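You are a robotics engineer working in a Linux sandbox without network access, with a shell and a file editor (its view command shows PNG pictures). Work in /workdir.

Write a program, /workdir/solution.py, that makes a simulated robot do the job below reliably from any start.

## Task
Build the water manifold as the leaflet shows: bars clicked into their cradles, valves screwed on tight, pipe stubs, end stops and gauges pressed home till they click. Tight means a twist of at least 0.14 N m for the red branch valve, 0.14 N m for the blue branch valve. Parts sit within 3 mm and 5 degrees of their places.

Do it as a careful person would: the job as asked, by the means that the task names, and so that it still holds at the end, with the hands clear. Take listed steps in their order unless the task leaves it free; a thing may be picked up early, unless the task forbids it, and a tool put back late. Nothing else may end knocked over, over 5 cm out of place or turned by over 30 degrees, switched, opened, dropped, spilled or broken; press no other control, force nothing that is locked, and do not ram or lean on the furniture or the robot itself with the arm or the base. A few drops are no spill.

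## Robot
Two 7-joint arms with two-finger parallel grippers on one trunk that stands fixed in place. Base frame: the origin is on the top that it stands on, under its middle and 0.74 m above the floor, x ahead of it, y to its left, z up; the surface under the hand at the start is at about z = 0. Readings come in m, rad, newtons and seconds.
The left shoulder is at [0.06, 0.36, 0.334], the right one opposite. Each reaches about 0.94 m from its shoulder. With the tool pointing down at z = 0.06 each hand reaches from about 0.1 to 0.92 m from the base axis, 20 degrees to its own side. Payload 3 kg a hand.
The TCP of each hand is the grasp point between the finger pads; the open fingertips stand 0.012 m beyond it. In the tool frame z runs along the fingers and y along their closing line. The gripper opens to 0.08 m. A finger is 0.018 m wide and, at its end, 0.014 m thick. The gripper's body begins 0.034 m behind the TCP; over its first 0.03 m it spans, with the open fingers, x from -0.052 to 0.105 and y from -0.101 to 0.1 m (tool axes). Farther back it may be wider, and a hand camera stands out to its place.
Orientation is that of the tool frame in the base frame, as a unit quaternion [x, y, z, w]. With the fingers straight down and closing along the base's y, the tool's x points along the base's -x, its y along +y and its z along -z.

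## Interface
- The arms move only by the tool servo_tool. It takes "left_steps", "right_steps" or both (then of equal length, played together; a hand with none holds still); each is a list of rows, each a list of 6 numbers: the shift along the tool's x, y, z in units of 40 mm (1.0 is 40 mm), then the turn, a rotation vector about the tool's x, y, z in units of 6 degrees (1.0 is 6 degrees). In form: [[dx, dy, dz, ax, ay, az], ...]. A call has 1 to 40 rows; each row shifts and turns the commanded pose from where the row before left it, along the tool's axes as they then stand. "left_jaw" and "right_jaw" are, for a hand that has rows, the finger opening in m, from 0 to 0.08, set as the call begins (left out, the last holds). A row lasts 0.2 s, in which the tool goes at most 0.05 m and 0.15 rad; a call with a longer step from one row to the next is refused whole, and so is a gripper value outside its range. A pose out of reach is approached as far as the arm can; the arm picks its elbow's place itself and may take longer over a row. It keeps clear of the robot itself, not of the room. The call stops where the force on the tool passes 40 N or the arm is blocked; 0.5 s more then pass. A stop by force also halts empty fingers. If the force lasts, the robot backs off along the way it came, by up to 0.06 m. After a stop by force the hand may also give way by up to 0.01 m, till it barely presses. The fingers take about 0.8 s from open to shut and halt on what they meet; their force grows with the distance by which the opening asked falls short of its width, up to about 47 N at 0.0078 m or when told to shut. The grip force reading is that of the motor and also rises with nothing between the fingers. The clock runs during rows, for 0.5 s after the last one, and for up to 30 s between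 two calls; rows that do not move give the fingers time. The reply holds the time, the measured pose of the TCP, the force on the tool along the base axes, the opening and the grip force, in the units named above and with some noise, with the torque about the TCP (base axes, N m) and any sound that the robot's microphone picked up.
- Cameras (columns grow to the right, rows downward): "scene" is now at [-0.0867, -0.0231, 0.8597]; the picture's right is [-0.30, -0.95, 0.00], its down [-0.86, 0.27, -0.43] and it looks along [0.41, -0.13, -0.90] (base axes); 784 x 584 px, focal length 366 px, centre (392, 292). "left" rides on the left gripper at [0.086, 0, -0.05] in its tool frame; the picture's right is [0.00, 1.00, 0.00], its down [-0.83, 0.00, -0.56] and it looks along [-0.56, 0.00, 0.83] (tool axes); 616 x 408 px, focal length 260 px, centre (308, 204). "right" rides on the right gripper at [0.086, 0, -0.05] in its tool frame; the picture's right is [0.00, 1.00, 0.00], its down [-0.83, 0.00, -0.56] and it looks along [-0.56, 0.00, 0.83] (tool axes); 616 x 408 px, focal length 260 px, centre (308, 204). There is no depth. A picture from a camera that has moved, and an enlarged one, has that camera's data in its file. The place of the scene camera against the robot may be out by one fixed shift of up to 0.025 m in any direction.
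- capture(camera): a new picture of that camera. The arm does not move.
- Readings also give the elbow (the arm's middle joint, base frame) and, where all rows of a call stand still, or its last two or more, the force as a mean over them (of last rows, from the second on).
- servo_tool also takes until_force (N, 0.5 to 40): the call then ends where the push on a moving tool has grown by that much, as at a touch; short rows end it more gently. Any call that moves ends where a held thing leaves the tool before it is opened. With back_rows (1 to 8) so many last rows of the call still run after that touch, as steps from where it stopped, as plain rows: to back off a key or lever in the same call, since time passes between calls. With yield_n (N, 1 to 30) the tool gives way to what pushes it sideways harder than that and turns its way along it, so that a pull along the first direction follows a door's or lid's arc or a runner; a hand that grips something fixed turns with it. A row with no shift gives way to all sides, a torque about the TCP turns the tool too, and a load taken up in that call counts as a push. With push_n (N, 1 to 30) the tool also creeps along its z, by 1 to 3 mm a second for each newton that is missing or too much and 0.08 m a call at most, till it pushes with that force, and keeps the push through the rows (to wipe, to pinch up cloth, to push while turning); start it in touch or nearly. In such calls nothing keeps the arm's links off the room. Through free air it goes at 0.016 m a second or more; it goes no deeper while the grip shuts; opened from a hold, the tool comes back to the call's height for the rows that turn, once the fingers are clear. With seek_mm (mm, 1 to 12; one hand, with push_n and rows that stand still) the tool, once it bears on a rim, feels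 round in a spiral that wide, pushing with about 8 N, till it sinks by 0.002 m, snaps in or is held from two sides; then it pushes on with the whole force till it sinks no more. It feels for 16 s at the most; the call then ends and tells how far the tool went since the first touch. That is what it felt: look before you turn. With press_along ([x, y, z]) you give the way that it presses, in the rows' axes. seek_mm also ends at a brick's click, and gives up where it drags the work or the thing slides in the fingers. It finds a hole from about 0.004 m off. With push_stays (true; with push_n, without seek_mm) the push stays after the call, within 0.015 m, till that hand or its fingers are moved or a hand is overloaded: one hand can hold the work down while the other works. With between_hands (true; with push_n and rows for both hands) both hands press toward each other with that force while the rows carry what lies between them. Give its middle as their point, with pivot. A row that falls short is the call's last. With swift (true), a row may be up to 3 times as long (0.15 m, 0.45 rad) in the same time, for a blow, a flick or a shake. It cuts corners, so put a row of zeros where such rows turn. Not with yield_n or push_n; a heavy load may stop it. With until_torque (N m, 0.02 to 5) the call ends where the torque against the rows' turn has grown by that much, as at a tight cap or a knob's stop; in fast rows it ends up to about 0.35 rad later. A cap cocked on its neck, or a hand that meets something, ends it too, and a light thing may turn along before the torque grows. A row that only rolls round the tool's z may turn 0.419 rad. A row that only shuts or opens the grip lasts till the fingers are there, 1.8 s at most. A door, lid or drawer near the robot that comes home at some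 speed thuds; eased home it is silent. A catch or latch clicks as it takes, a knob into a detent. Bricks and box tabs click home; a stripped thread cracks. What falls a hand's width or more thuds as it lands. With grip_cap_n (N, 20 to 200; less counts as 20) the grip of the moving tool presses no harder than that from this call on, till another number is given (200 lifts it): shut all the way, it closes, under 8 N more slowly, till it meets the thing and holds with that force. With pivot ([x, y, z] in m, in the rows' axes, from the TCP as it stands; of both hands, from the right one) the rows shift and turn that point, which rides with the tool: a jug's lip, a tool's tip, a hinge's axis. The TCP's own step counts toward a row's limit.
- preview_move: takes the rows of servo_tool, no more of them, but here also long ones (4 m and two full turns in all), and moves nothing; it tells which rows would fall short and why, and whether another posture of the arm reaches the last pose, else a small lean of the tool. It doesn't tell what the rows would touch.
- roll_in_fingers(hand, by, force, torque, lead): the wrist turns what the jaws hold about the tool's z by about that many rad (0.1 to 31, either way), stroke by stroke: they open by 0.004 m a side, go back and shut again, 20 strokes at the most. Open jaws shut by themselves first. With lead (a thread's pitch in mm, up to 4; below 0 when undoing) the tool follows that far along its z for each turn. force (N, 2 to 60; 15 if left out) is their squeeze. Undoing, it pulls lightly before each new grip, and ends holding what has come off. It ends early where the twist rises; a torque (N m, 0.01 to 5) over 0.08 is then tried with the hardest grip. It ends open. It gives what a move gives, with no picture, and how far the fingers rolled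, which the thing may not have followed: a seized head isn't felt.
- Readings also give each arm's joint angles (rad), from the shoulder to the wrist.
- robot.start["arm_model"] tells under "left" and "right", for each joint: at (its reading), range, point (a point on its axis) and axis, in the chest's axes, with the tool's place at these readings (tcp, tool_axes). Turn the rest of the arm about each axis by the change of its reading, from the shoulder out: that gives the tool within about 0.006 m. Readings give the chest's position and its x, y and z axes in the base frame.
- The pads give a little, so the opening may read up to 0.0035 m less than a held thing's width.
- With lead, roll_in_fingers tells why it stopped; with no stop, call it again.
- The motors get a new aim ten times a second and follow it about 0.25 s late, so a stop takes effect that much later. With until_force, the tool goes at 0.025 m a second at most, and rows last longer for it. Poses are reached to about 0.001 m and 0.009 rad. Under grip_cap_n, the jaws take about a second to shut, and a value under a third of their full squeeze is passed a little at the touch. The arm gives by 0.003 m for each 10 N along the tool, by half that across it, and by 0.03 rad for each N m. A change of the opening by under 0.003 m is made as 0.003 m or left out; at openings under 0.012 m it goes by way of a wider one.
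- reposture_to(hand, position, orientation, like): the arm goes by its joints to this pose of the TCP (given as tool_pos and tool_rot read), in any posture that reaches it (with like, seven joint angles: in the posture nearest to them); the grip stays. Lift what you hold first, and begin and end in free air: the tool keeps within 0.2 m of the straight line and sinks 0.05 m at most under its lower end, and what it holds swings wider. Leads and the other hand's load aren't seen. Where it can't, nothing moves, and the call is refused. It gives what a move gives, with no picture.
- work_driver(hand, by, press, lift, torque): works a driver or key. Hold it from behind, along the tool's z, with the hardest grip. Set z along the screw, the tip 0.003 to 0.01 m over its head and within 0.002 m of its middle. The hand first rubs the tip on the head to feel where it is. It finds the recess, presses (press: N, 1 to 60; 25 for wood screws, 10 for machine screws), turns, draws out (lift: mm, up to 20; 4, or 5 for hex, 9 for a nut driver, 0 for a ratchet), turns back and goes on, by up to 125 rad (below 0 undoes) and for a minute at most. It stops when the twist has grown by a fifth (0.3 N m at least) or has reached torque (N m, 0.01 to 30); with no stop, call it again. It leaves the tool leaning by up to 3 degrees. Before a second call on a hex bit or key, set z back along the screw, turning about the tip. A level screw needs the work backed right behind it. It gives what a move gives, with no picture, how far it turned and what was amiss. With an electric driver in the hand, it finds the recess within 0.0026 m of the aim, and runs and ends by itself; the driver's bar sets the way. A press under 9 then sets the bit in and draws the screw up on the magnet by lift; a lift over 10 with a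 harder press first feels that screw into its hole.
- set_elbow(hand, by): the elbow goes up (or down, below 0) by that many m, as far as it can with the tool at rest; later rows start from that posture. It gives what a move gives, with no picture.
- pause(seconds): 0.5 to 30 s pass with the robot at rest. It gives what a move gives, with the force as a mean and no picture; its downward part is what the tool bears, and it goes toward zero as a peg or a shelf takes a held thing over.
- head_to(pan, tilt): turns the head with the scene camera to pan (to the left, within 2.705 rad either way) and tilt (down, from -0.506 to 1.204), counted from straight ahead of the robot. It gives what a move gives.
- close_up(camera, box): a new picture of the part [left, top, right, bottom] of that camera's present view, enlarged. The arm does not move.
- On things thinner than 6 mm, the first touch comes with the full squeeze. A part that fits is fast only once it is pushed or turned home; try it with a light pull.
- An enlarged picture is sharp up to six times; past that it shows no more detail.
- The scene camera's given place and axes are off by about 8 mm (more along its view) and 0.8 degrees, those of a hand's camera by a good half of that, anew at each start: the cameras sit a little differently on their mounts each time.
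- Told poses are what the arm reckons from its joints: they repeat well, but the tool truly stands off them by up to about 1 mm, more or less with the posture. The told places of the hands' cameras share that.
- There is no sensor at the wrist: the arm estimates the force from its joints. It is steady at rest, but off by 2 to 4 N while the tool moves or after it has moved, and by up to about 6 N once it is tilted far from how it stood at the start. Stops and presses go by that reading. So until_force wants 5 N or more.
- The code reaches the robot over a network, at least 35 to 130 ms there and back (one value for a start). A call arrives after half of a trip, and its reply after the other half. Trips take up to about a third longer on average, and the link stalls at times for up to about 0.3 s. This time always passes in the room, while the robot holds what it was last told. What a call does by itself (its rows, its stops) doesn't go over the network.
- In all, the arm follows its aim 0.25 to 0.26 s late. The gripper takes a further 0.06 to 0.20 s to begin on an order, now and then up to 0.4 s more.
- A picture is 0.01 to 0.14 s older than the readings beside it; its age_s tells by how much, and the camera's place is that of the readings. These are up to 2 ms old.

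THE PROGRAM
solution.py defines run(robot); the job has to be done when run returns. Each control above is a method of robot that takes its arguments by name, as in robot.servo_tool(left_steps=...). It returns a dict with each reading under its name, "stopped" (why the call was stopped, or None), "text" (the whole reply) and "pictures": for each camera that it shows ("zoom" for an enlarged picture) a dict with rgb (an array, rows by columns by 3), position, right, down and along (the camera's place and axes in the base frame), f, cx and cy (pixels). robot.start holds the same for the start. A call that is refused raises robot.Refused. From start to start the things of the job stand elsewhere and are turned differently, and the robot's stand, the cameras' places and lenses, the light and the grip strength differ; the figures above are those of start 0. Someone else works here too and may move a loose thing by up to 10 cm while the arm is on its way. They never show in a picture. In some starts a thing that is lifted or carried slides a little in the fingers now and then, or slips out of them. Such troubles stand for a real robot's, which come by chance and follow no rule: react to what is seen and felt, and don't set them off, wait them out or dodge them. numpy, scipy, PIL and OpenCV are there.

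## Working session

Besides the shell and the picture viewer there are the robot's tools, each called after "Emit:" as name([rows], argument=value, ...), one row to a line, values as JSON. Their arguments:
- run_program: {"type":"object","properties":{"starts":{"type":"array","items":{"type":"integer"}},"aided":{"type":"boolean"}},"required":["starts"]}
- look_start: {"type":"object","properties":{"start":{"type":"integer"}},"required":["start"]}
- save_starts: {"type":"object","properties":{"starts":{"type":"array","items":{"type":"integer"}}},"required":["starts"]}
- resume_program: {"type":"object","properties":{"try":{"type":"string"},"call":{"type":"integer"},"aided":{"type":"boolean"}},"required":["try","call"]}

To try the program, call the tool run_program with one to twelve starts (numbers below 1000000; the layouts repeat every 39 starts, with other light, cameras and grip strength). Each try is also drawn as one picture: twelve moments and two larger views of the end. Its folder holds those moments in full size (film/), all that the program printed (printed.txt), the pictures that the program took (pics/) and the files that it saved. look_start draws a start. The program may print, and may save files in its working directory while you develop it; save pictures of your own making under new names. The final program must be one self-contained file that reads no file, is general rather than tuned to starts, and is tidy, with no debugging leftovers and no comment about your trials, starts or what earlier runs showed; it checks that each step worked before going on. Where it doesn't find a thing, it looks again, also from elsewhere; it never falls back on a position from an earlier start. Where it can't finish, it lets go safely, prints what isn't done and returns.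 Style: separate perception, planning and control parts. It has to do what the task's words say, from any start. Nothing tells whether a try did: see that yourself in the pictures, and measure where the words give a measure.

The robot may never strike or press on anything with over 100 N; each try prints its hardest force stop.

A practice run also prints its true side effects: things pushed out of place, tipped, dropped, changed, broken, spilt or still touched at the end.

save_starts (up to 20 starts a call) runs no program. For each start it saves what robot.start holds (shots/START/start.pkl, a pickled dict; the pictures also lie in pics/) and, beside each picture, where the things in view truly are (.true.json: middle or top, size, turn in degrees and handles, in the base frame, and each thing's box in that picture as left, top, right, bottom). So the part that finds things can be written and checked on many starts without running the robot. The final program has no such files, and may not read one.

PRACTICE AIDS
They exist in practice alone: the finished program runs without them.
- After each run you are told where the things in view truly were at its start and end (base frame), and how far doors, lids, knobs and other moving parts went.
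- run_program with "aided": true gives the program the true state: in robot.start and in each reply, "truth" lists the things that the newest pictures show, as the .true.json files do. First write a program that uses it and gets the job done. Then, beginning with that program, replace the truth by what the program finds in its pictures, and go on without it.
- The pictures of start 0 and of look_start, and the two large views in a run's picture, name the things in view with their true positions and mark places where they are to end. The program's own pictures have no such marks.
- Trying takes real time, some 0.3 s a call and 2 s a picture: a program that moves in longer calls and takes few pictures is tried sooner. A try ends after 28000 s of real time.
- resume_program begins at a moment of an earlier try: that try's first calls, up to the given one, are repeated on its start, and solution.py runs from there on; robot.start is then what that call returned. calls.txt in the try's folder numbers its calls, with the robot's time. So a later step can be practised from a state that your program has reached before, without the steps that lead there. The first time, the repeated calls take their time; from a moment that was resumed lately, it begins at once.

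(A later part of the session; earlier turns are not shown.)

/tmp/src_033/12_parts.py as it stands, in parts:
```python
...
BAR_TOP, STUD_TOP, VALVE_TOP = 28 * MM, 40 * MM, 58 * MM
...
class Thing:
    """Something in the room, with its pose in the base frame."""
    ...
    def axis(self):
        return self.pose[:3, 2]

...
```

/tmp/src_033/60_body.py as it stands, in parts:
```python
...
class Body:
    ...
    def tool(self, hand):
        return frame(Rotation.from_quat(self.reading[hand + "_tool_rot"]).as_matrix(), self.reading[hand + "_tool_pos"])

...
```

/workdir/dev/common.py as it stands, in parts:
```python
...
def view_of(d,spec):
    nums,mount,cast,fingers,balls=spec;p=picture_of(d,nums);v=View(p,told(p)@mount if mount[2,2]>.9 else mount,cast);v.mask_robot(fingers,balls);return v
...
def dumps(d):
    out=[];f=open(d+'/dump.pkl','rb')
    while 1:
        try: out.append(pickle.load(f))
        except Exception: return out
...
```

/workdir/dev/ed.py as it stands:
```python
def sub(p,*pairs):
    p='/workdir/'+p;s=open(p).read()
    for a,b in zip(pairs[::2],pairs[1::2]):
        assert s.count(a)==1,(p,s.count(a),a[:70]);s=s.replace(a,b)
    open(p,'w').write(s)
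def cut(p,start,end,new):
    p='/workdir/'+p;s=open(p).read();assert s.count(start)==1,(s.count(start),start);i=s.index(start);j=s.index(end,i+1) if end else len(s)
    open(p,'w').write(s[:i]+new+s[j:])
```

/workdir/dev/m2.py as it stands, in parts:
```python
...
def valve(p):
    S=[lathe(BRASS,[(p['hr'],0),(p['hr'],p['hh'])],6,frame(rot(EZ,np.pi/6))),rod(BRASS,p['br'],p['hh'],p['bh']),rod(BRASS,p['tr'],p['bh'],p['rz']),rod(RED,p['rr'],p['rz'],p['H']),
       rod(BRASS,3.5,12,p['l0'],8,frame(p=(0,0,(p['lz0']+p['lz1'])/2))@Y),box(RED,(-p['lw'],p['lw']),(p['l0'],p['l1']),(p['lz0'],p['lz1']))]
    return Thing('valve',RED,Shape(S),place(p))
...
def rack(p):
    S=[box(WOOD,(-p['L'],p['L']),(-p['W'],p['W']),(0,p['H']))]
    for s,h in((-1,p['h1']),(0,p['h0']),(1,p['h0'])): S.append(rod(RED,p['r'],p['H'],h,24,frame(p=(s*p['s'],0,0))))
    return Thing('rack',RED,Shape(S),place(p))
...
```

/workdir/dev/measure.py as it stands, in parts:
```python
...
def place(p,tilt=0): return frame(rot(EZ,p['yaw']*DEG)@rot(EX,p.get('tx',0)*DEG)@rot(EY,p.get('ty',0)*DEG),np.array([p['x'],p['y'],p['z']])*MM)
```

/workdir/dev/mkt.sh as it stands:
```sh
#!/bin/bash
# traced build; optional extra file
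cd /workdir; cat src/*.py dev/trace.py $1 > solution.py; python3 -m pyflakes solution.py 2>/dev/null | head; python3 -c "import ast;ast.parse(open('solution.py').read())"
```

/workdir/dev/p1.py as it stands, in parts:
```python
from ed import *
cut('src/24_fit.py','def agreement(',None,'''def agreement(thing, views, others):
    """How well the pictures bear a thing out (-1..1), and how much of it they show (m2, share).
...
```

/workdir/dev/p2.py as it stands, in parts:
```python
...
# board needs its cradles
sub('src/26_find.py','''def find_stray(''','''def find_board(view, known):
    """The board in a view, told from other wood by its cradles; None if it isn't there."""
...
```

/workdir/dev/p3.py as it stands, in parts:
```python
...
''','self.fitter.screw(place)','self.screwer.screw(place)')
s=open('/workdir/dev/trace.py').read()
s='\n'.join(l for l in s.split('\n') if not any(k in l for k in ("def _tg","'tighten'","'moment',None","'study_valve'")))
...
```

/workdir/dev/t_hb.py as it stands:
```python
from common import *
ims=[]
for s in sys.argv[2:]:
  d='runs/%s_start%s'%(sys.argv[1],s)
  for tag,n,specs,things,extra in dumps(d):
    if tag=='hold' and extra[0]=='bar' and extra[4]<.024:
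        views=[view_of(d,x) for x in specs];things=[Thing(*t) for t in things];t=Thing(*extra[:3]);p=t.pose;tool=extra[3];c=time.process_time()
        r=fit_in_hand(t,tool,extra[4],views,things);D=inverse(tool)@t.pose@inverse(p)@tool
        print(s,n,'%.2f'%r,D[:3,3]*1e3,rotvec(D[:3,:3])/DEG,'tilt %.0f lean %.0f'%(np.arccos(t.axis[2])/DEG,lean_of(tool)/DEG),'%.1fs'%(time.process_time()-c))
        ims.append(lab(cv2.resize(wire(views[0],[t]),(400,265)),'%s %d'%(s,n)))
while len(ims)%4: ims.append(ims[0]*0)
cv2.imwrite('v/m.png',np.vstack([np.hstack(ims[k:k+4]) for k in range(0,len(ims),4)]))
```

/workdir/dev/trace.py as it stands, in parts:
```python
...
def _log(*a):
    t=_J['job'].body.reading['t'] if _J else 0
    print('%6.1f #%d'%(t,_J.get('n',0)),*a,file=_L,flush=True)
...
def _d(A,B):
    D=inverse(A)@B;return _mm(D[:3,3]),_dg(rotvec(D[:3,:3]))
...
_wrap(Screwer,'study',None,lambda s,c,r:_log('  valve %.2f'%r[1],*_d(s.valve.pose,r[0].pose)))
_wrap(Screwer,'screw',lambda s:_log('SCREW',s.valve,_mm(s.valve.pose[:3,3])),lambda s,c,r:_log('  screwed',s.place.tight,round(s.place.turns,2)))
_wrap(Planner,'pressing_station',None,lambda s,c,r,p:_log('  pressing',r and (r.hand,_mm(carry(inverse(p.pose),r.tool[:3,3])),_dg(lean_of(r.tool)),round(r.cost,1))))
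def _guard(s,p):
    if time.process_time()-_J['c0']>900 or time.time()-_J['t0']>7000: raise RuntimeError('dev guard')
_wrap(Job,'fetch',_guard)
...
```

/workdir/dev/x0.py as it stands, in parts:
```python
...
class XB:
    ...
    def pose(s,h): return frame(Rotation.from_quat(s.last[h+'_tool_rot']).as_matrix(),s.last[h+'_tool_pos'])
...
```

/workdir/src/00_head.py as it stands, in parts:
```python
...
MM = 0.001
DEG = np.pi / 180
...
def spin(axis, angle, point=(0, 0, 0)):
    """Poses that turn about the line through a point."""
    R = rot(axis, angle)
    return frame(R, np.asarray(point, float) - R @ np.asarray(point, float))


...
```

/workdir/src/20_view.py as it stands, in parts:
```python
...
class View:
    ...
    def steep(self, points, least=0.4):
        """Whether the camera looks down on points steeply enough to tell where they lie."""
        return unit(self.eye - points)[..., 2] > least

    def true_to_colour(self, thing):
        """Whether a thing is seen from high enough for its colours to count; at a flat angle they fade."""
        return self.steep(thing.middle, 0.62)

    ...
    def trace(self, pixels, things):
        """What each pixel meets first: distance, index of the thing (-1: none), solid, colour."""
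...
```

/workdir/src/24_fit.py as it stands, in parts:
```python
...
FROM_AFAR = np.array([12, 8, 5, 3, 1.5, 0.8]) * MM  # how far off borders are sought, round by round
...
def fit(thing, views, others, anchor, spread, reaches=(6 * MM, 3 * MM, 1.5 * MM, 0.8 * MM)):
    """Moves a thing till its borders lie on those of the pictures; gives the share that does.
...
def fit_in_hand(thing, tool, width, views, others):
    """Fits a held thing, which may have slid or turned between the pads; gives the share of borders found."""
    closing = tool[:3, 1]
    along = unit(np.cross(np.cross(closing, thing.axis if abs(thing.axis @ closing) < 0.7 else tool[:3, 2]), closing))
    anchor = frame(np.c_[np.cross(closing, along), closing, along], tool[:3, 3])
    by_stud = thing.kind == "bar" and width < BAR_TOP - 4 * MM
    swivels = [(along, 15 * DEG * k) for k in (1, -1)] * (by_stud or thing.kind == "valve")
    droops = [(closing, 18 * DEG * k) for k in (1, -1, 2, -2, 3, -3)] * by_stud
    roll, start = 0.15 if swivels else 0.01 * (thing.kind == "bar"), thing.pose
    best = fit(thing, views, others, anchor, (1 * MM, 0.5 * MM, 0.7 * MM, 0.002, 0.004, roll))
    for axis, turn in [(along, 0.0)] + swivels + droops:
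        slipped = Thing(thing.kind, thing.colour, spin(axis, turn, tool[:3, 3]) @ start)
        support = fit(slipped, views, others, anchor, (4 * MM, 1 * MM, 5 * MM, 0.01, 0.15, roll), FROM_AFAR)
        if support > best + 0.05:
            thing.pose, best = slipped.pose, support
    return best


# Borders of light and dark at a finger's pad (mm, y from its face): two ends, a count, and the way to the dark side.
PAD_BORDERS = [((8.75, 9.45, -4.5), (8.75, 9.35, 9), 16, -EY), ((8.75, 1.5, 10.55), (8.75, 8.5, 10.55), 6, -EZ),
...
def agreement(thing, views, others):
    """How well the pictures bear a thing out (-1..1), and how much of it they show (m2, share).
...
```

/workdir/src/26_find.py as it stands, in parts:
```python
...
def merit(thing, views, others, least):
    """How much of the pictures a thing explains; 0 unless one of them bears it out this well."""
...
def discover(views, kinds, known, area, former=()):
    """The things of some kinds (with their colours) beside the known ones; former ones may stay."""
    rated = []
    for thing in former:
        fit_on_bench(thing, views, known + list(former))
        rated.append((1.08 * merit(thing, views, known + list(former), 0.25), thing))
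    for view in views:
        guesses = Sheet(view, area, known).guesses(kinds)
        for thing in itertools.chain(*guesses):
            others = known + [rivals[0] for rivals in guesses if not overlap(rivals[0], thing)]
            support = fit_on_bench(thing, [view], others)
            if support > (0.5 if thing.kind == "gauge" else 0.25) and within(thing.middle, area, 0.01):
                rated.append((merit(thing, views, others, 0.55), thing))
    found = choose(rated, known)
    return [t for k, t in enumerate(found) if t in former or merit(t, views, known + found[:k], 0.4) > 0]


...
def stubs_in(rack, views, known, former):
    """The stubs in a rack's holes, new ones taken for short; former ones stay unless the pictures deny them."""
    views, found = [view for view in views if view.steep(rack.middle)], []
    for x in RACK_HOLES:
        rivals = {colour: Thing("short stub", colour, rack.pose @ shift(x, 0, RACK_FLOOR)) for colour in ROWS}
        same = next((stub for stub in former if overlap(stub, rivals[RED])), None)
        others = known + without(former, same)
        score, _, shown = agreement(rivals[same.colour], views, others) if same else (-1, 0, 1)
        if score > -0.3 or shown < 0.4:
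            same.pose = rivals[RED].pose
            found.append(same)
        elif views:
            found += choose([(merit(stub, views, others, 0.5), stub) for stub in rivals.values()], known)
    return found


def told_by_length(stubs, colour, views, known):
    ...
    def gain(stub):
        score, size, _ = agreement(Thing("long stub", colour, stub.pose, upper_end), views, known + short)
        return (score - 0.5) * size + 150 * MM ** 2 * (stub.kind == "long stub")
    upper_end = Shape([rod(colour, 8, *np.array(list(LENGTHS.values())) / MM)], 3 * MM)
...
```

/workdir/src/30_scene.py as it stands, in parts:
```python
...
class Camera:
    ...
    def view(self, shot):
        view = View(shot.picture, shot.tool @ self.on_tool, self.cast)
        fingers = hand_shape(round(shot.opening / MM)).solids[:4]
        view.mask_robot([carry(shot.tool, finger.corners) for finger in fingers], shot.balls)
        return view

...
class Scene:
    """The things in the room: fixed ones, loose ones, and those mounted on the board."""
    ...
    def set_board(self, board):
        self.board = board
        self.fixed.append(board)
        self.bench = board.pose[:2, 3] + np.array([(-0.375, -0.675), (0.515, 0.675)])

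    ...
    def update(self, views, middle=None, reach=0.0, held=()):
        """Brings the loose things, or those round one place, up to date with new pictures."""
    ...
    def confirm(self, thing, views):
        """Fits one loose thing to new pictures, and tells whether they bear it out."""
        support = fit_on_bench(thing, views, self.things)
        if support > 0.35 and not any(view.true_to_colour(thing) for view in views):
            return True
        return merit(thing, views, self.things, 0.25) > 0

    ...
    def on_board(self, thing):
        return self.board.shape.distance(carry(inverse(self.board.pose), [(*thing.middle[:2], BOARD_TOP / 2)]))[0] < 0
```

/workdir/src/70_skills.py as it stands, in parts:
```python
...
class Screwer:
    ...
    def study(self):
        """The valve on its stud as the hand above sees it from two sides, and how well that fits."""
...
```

View /workdir/v/m.png

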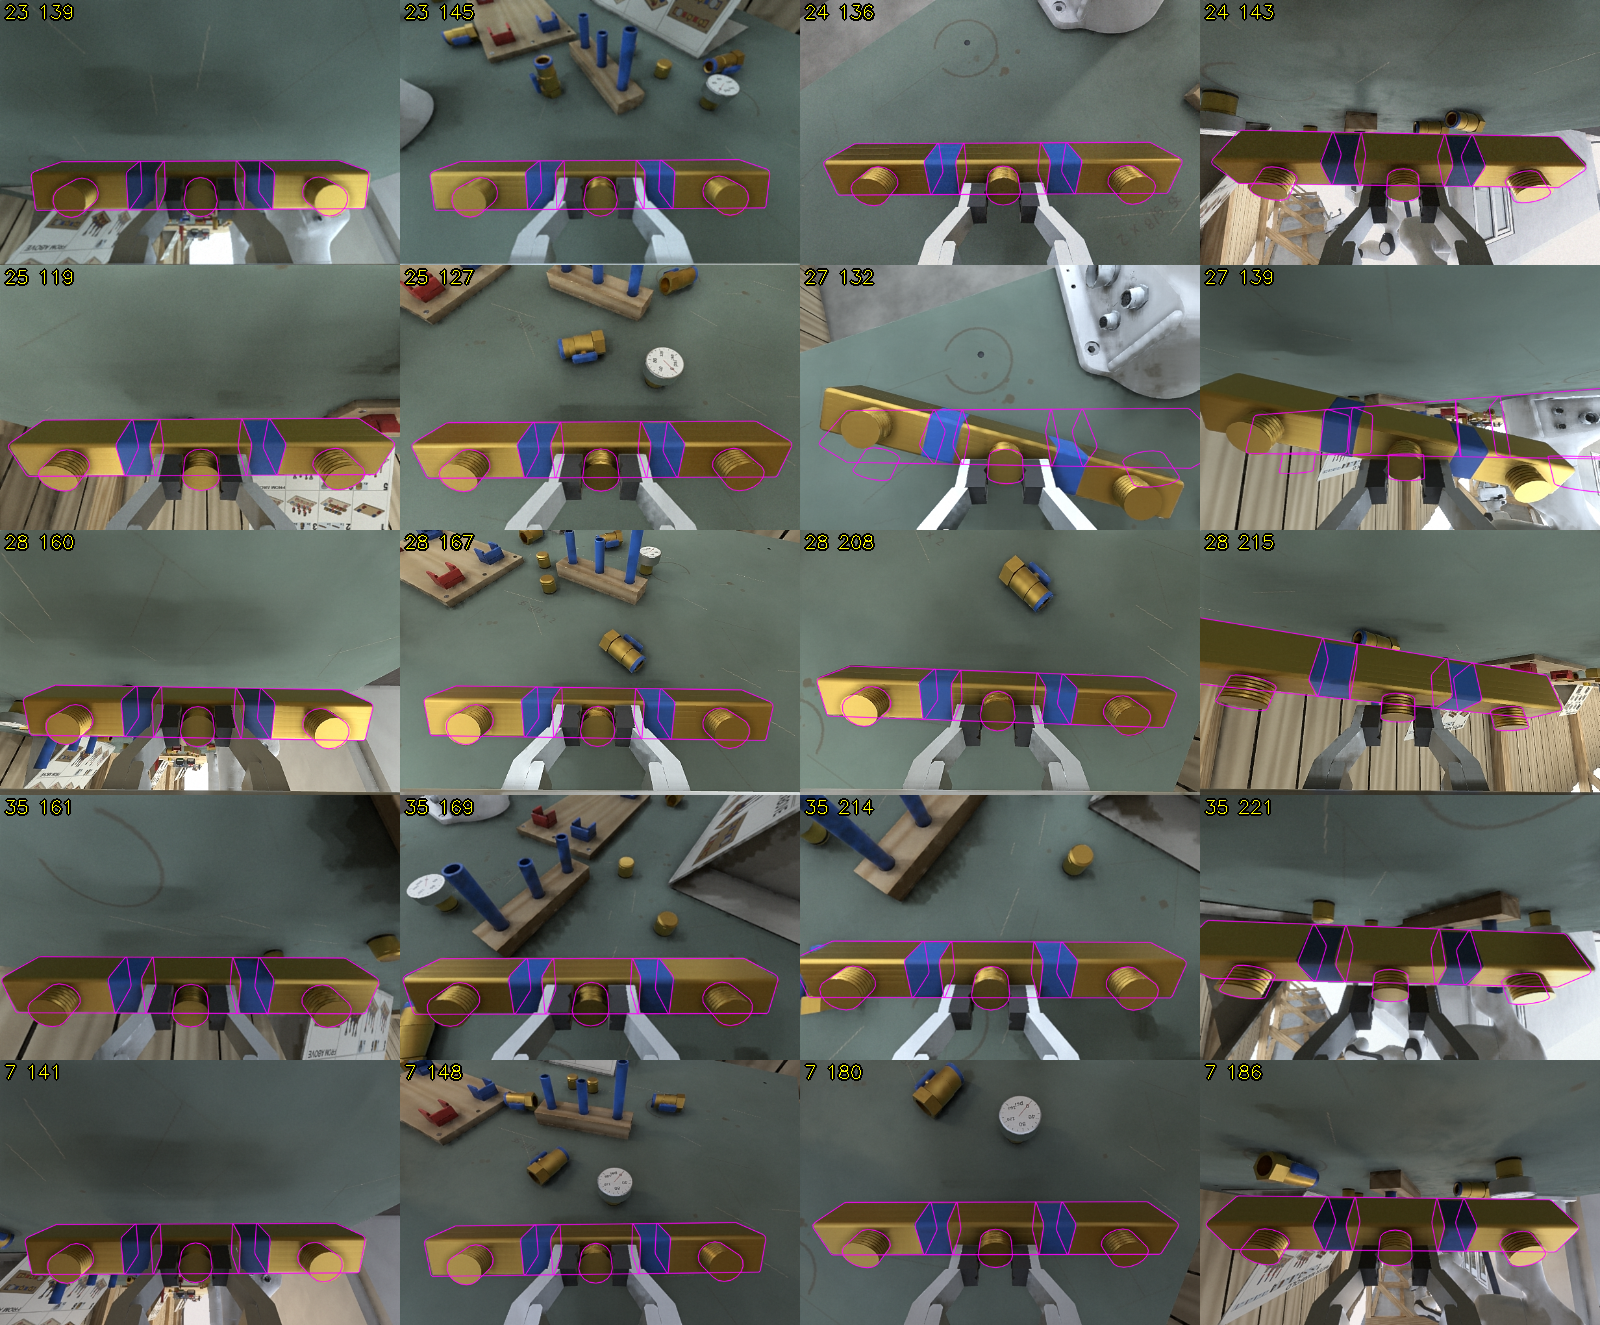

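```bash
cd /workdir; python3 - <<'EOF'
import sys;sys.path.insert(0,'dev')
from ed import *
cut('src/24_fit.py','    by_stud = thing.kind','# Borders of light and dark','''    by_stud = thing.kind == "bar" and width < BAR_TOP - 4 * MM
    swivels = np.array([0, 17, -17] if by_stud or thing.kind == "valve" else [0]) * DEG
    droops = np.array([0, 20, -20, 40, -40, 58, -58] if by_stud else [0]) * DEG
    roll, start = 0.15 if swivels.any() else 0.01 * (thing.kind == "bar"), thing.pose
    best = fit(thing, views, others, anchor, (1 * MM, 0.5 * MM, 0.7 * MM, 0.002, 0.004, roll))
    for swivel, droop in itertools.product(swivels, droops):
        slipped = Thing(thing.kind, thing.colour, spin(closing, droop, tool[:3, 3]) @ spin(along, swivel, tool[:3, 3]) @ start)
        support = fit(slipped, views, others, anchor, (4 * MM, 1 * MM, 5 * MM, 0.01, 0.15, roll), FROM_AFAR)
        if support > best + 0.05:
            thing.pose, best = slipped.pose, support
    return best


''')
sub('src/26_find.py','''        rated.append((1.08 * merit(thing, views, known + list(former), 0.25), thing))''',
'''        trust = 1.02 if thing.kind == "bar" else 1.08  # only its small studs tell which way up a bar is
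        rated.append((trust * merit(thing, views, known + list(former), 0.25), thing))''')
EOF
cat > dev/t_up.py <<'EOF'
from common import *
# replay updates: python3 dev/t_up.py RUN START n...
d='runs/%s_start%s'%(sys.argv[1],sys.argv[2]);ims=[]
for tag,n,specs,things,extra in dumps(d):
    if tag=='update' and (str(n) in sys.argv[3:] or not sys.argv[3:]) and extra:
        views=[view_of(d,s) for s in specs];sc=Scene([]);sc.fixed=[];sc.unseen=[]
        for t in [Thing(*t) for t in things]:
            if t.kind=='board': sc.set_board(t)
            elif t.kind in('leaflet','mast','arm foot'): sc.fixed.append(t)
            else: (sc.mounted if sc.on_board(t) and t.pose[2,3]>.015 else sc.loose).append(t)
        c=list(sc.loose);sc.update(views,*extra);f=lambda l:[(str(t),(t.middle*1e3).round().tolist(),round(float(t.axis[2]),1)) for t in l]
        t=min(sc.loose,key=lambda t:np.linalg.norm(t.middle-extra[0]))
        print(n,'new',f([t for t in sc.loose if t not in c]),'gone',f([t for t in c if t not in sc.loose]),t,sc.confirm(t,views))
EOF
timeout 500 python3 dev/t_hb.py 034 27 28; python3 dev/t_up.py 034 25 139 153;python3 dev/t_up.py 034 35 181 195; python3 dev/t_up.py 034 24 267 281 143 155; python3 dev/t_up.py 034 21 1325 1337;python3 dev/t_up.py 034 35 830; python3 dev/t_up.py 034 28 180
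```

```text
27 132 0.49 [8.139 0.086 4.371] [  2.111 -70.019  16.837] tilt 19 lean 44 1.6s
27 139 0.54 [ 6.384 -0.108  2.883] [  4.694 -50.436  15.16 ] tilt 51 lean 46 2.3s
28 160 0.74 [-7.046  0.008 -1.097] [-0.321 44.09   0.257] tilt 46 lean 23 1.9s
28 167 0.94 [-6.996  0.056 -1.167] [-0.299 43.529  0.097] tilt 43 lean 67 1.5s
28 208 0.84 [7.072 0.221 2.761] [  0.61  -62.402   1.793] tilt 28 lean 44 1.8s
28 215 0.57 [1.51  0.629 0.899] [  7.04  -19.895  12.088] tilt 20 lean 46 2.2s
139 new [] gone [('blue valve', [195.0, -690.0, 14.0], 0.0), ('end stop', [229.0, -738.0, 12.0], 0.0), ('end stop', [260.0, -789.0, 12.0], 0.0)] blue bar True
153 new [('blue bar', [174.0, -730.0, 14.0], 0.0)] gone [('end stop', [159.0, -620.0, 12.0], 0.0), ('end stop', [131.0, -577.0, 12.0], 1.0), ('end stop', [291.0, -843.0, 12.0], 0.0), ('blue bar', [179.0, -727.0, 20.0], 1.0)] blue bar True
181 new [('blue bar', [539.0, -611.0, 14.0], 0.0)] gone [('blue valve', [537.0, -564.0, 14.0], 0.0), ('blue valve', [601.0, -527.0, 14.0], 0.0), ('blue valve', [484.0, -608.0, 17.0], 0.0), ('blue bar', [536.0, -606.0, 20.0], 1.0)] blue bar True
195 new [('blue bar', [540.0, -610.0, 14.0], 0.0)] gone [('blue valve', [431.0, -626.0, 14.0], 0.0), ('end stop', [652.0, -495.0, 12.0], 1.0), ('end stop', [381.0, -653.0, 12.0], 1.0), ('blue bar', [537.0, -605.0, 20.0], 1.0)] blue bar True
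143 new [('red long stub', [264.0, -6.0, 55.0], 1.0), ('red short stub', [287.0, 112.0, 40.0], 1.0), ('blue short stub', [420.0, -621.0, 40.0], 1.0), ('blue long stub', [398.0, -503.0, 55.0], 1.0)] gone [('red short stub', [264.0, -6.0, 40.0], 1.0), ('red long stub', [287.0, 112.0, 55.0], 1.0), ('blue long stub', [420.0, -621.0, 55.0], 1.0), ('blue short stub', [398.0, -503.0, 40.0], 1.0)] blue valve True
155 new [('blue long stub', [420.0, -621.0, 55.0], 1.0), ('blue short stub', [409.0, -562.0, 40.0], 1.0)] gone [('blue short stub', [420.0, -621.0, 40.0], 1.0), ('blue long stub', [409.0, -562.0, 55.0], 1.0)] blue bar True
267 new [] gone [] blue valve True
281 new [] gone [] blue valve True
1325 new [] gone [] blue valve True
1337 new [] gone [] blue valve True
830 new [('blue long stub', [396.0, -582.0, 55.0], 1.0), ('blue short stub', [405.0, -462.0, 40.0], 1.0)] gone [('blue short stub', [396.0, -582.0, 40.0], 1.0), ('blue long stub', [405.0, -462.0, 55.0], 1.0)] red valve True
```

```bash
cd /workdir; python3 - <<'EOF'
import sys;sys.path.insert(0,'dev')
from ed import *
sub('src/26_find.py','''        score, size, _ = agreement(Thing("long stub", colour, stub.pose, upper_end), views, known + short)
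''','''        usable = [view for view in views if view.true_to_colour(stub)]
        score, size, _ = agreement(Thing("long stub", colour, stub.pose, upper_end), usable, known + short)
''','''    views, found = [view for view in views if view.steep(rack.middle)], []''','''    views, found = [view for view in views if view.true_to_colour(rack)], []''')
sub('dev/trace.py','''lambda s,c,r:_log('  screwed',s.place.tight,round(s.place.turns,2)))''','''lambda s,c,r:_log('  screwed',s.place.tight,round(s.place.turns,2),'FINAL YAW',_d(s.valve.pose,s.study()[0].pose)[1][2]))''',
"time.process_time()-_J['c0']>900 or time.time()-_J['t0']>7000","time.process_time()-_J['c0']>1200 or time.time()-_J['t0']>8000")
EOF
python3 dev/t_up.py 034 24 143 155;python3 dev/t_up.py 034 35 830; cat dev/t_sur.py dev/sumry.py; (timeout 550 python3 dev/t_sur.py 033:0 033:21 034:24 034:25 034:35 033:13 2>&1 | tail -20)
```

```text
143 new [] gone [] blue valve True
155 new [] gone [] blue bar True
830 new [] gone [] red valve True
"""replay the surveys of traced runs; compare with the scene found then"""
from common import *
for a in sys.argv[1:]:
    d='runs/%s_start%s'%tuple(a.split(':'));s=int(a.split(':')[1])
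    tag,_,specs,things,extra=dumps(d)[0];pickle.dump(things,open('/tmp/sc%s.pkl'%s,'wb'));_,sc=load_scene('/tmp/sc%s.pkl'%s,s)
    casts={c:colour_cast([picture_of(d,p[0]) for p in specs if p[2]==c]) for c in {p[2] for p in specs}}
    t0=time.time();sc.update([view_of(d,(p[0],p[1],casts[p[2]])+p[3:]) for p in specs]);old=load_scene(d+'/scene.pkl',s)[1].loose
    same=lambda t,u: str(t)==str(u) and np.linalg.norm(t.middle-u.middle)<.008 and abs(t.axis[2]-u.axis[2])<.3 and (t.kind!='valve' or gap(t.pose,u.pose)[1]<.4)
    f=lambda L,M:[(str(t),(t.middle*1e3).round().tolist()[:2],t.pose[2,:3].round(1).tolist()) for t in L if not any(same(t,u) for u in M)]
    print(a,'%.0fs'%(time.time()-t0),'missing',dict(sc.missing()),'extra',dict(Counter((t.kind,t.colour) for t in sc.loose if t.kind!='rack')-PARTS),'NEW',f(sc.loose,old),'OLD',f(old,sc.loose),flush=True)
    pickle.dump([(t.kind,t.colour,t.pose) for t in sc.things],open('/workdir/v/scene%d.pkl'%s,'wb'))
import sys,glob,re
for d in sorted(glob.glob('/workdir/runs/%s_start*'%sys.argv[1]),key=lambda d:int(d.split('start')[1])):
    L=open(d+'/log.txt').read();c=lambda p:len(re.findall(p,L));end=L.strip().split('\n')[-1]
    print(d.split('start')[1].rjust(3),end.split()[0],*['%s %d'%(k,c(p)) for k,p in dict(moves='PLAN ',seek='SEEK',unseated='NOT SEATED',pop='heard.*pop',press='PRESS_HOME',setb='SETBACK',undo='UNDO',look='LOOK_OVER',every='LOOK_EVERY',refused='REFUSED|NO REACH',stop40='limit at 40',crash='CRASH').items() if c(p)],'|',len(re.findall("'",end))//2,'undone',end.split(']')[-1])
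033:0 31s missing {} extra {} NEW [('red short stub', [388.0, 161.0], [0.0, 0.0, 1.0])] OLD [('red long stub', [387.0, 161.0], [0.0, 0.0, 1.0])]
033:21 33s missing {} extra {} NEW [] OLD []
034:24 35s missing {} extra {} NEW [] OLD []
034:25 32s missing {} extra {} NEW [] OLD []
034:35 30s missing {} extra {} NEW [] OLD []
033:13 33s missing {} extra {} NEW [] OLD []
```

```bash
cd /workdir; ONLY=bar timeout 300 python3 dev/t_plan.py 24 21 2>&1 | tail; bash dev/mkt.sh; cp -r src /tmp/src_035
```

```text
24 16 Rbba 44>-46 c8~ | Rbba 0>0 c4 | Lrba 0>0 c4
21 8 Rbba 0>0 c3 | Lrba 0>0 c8
```

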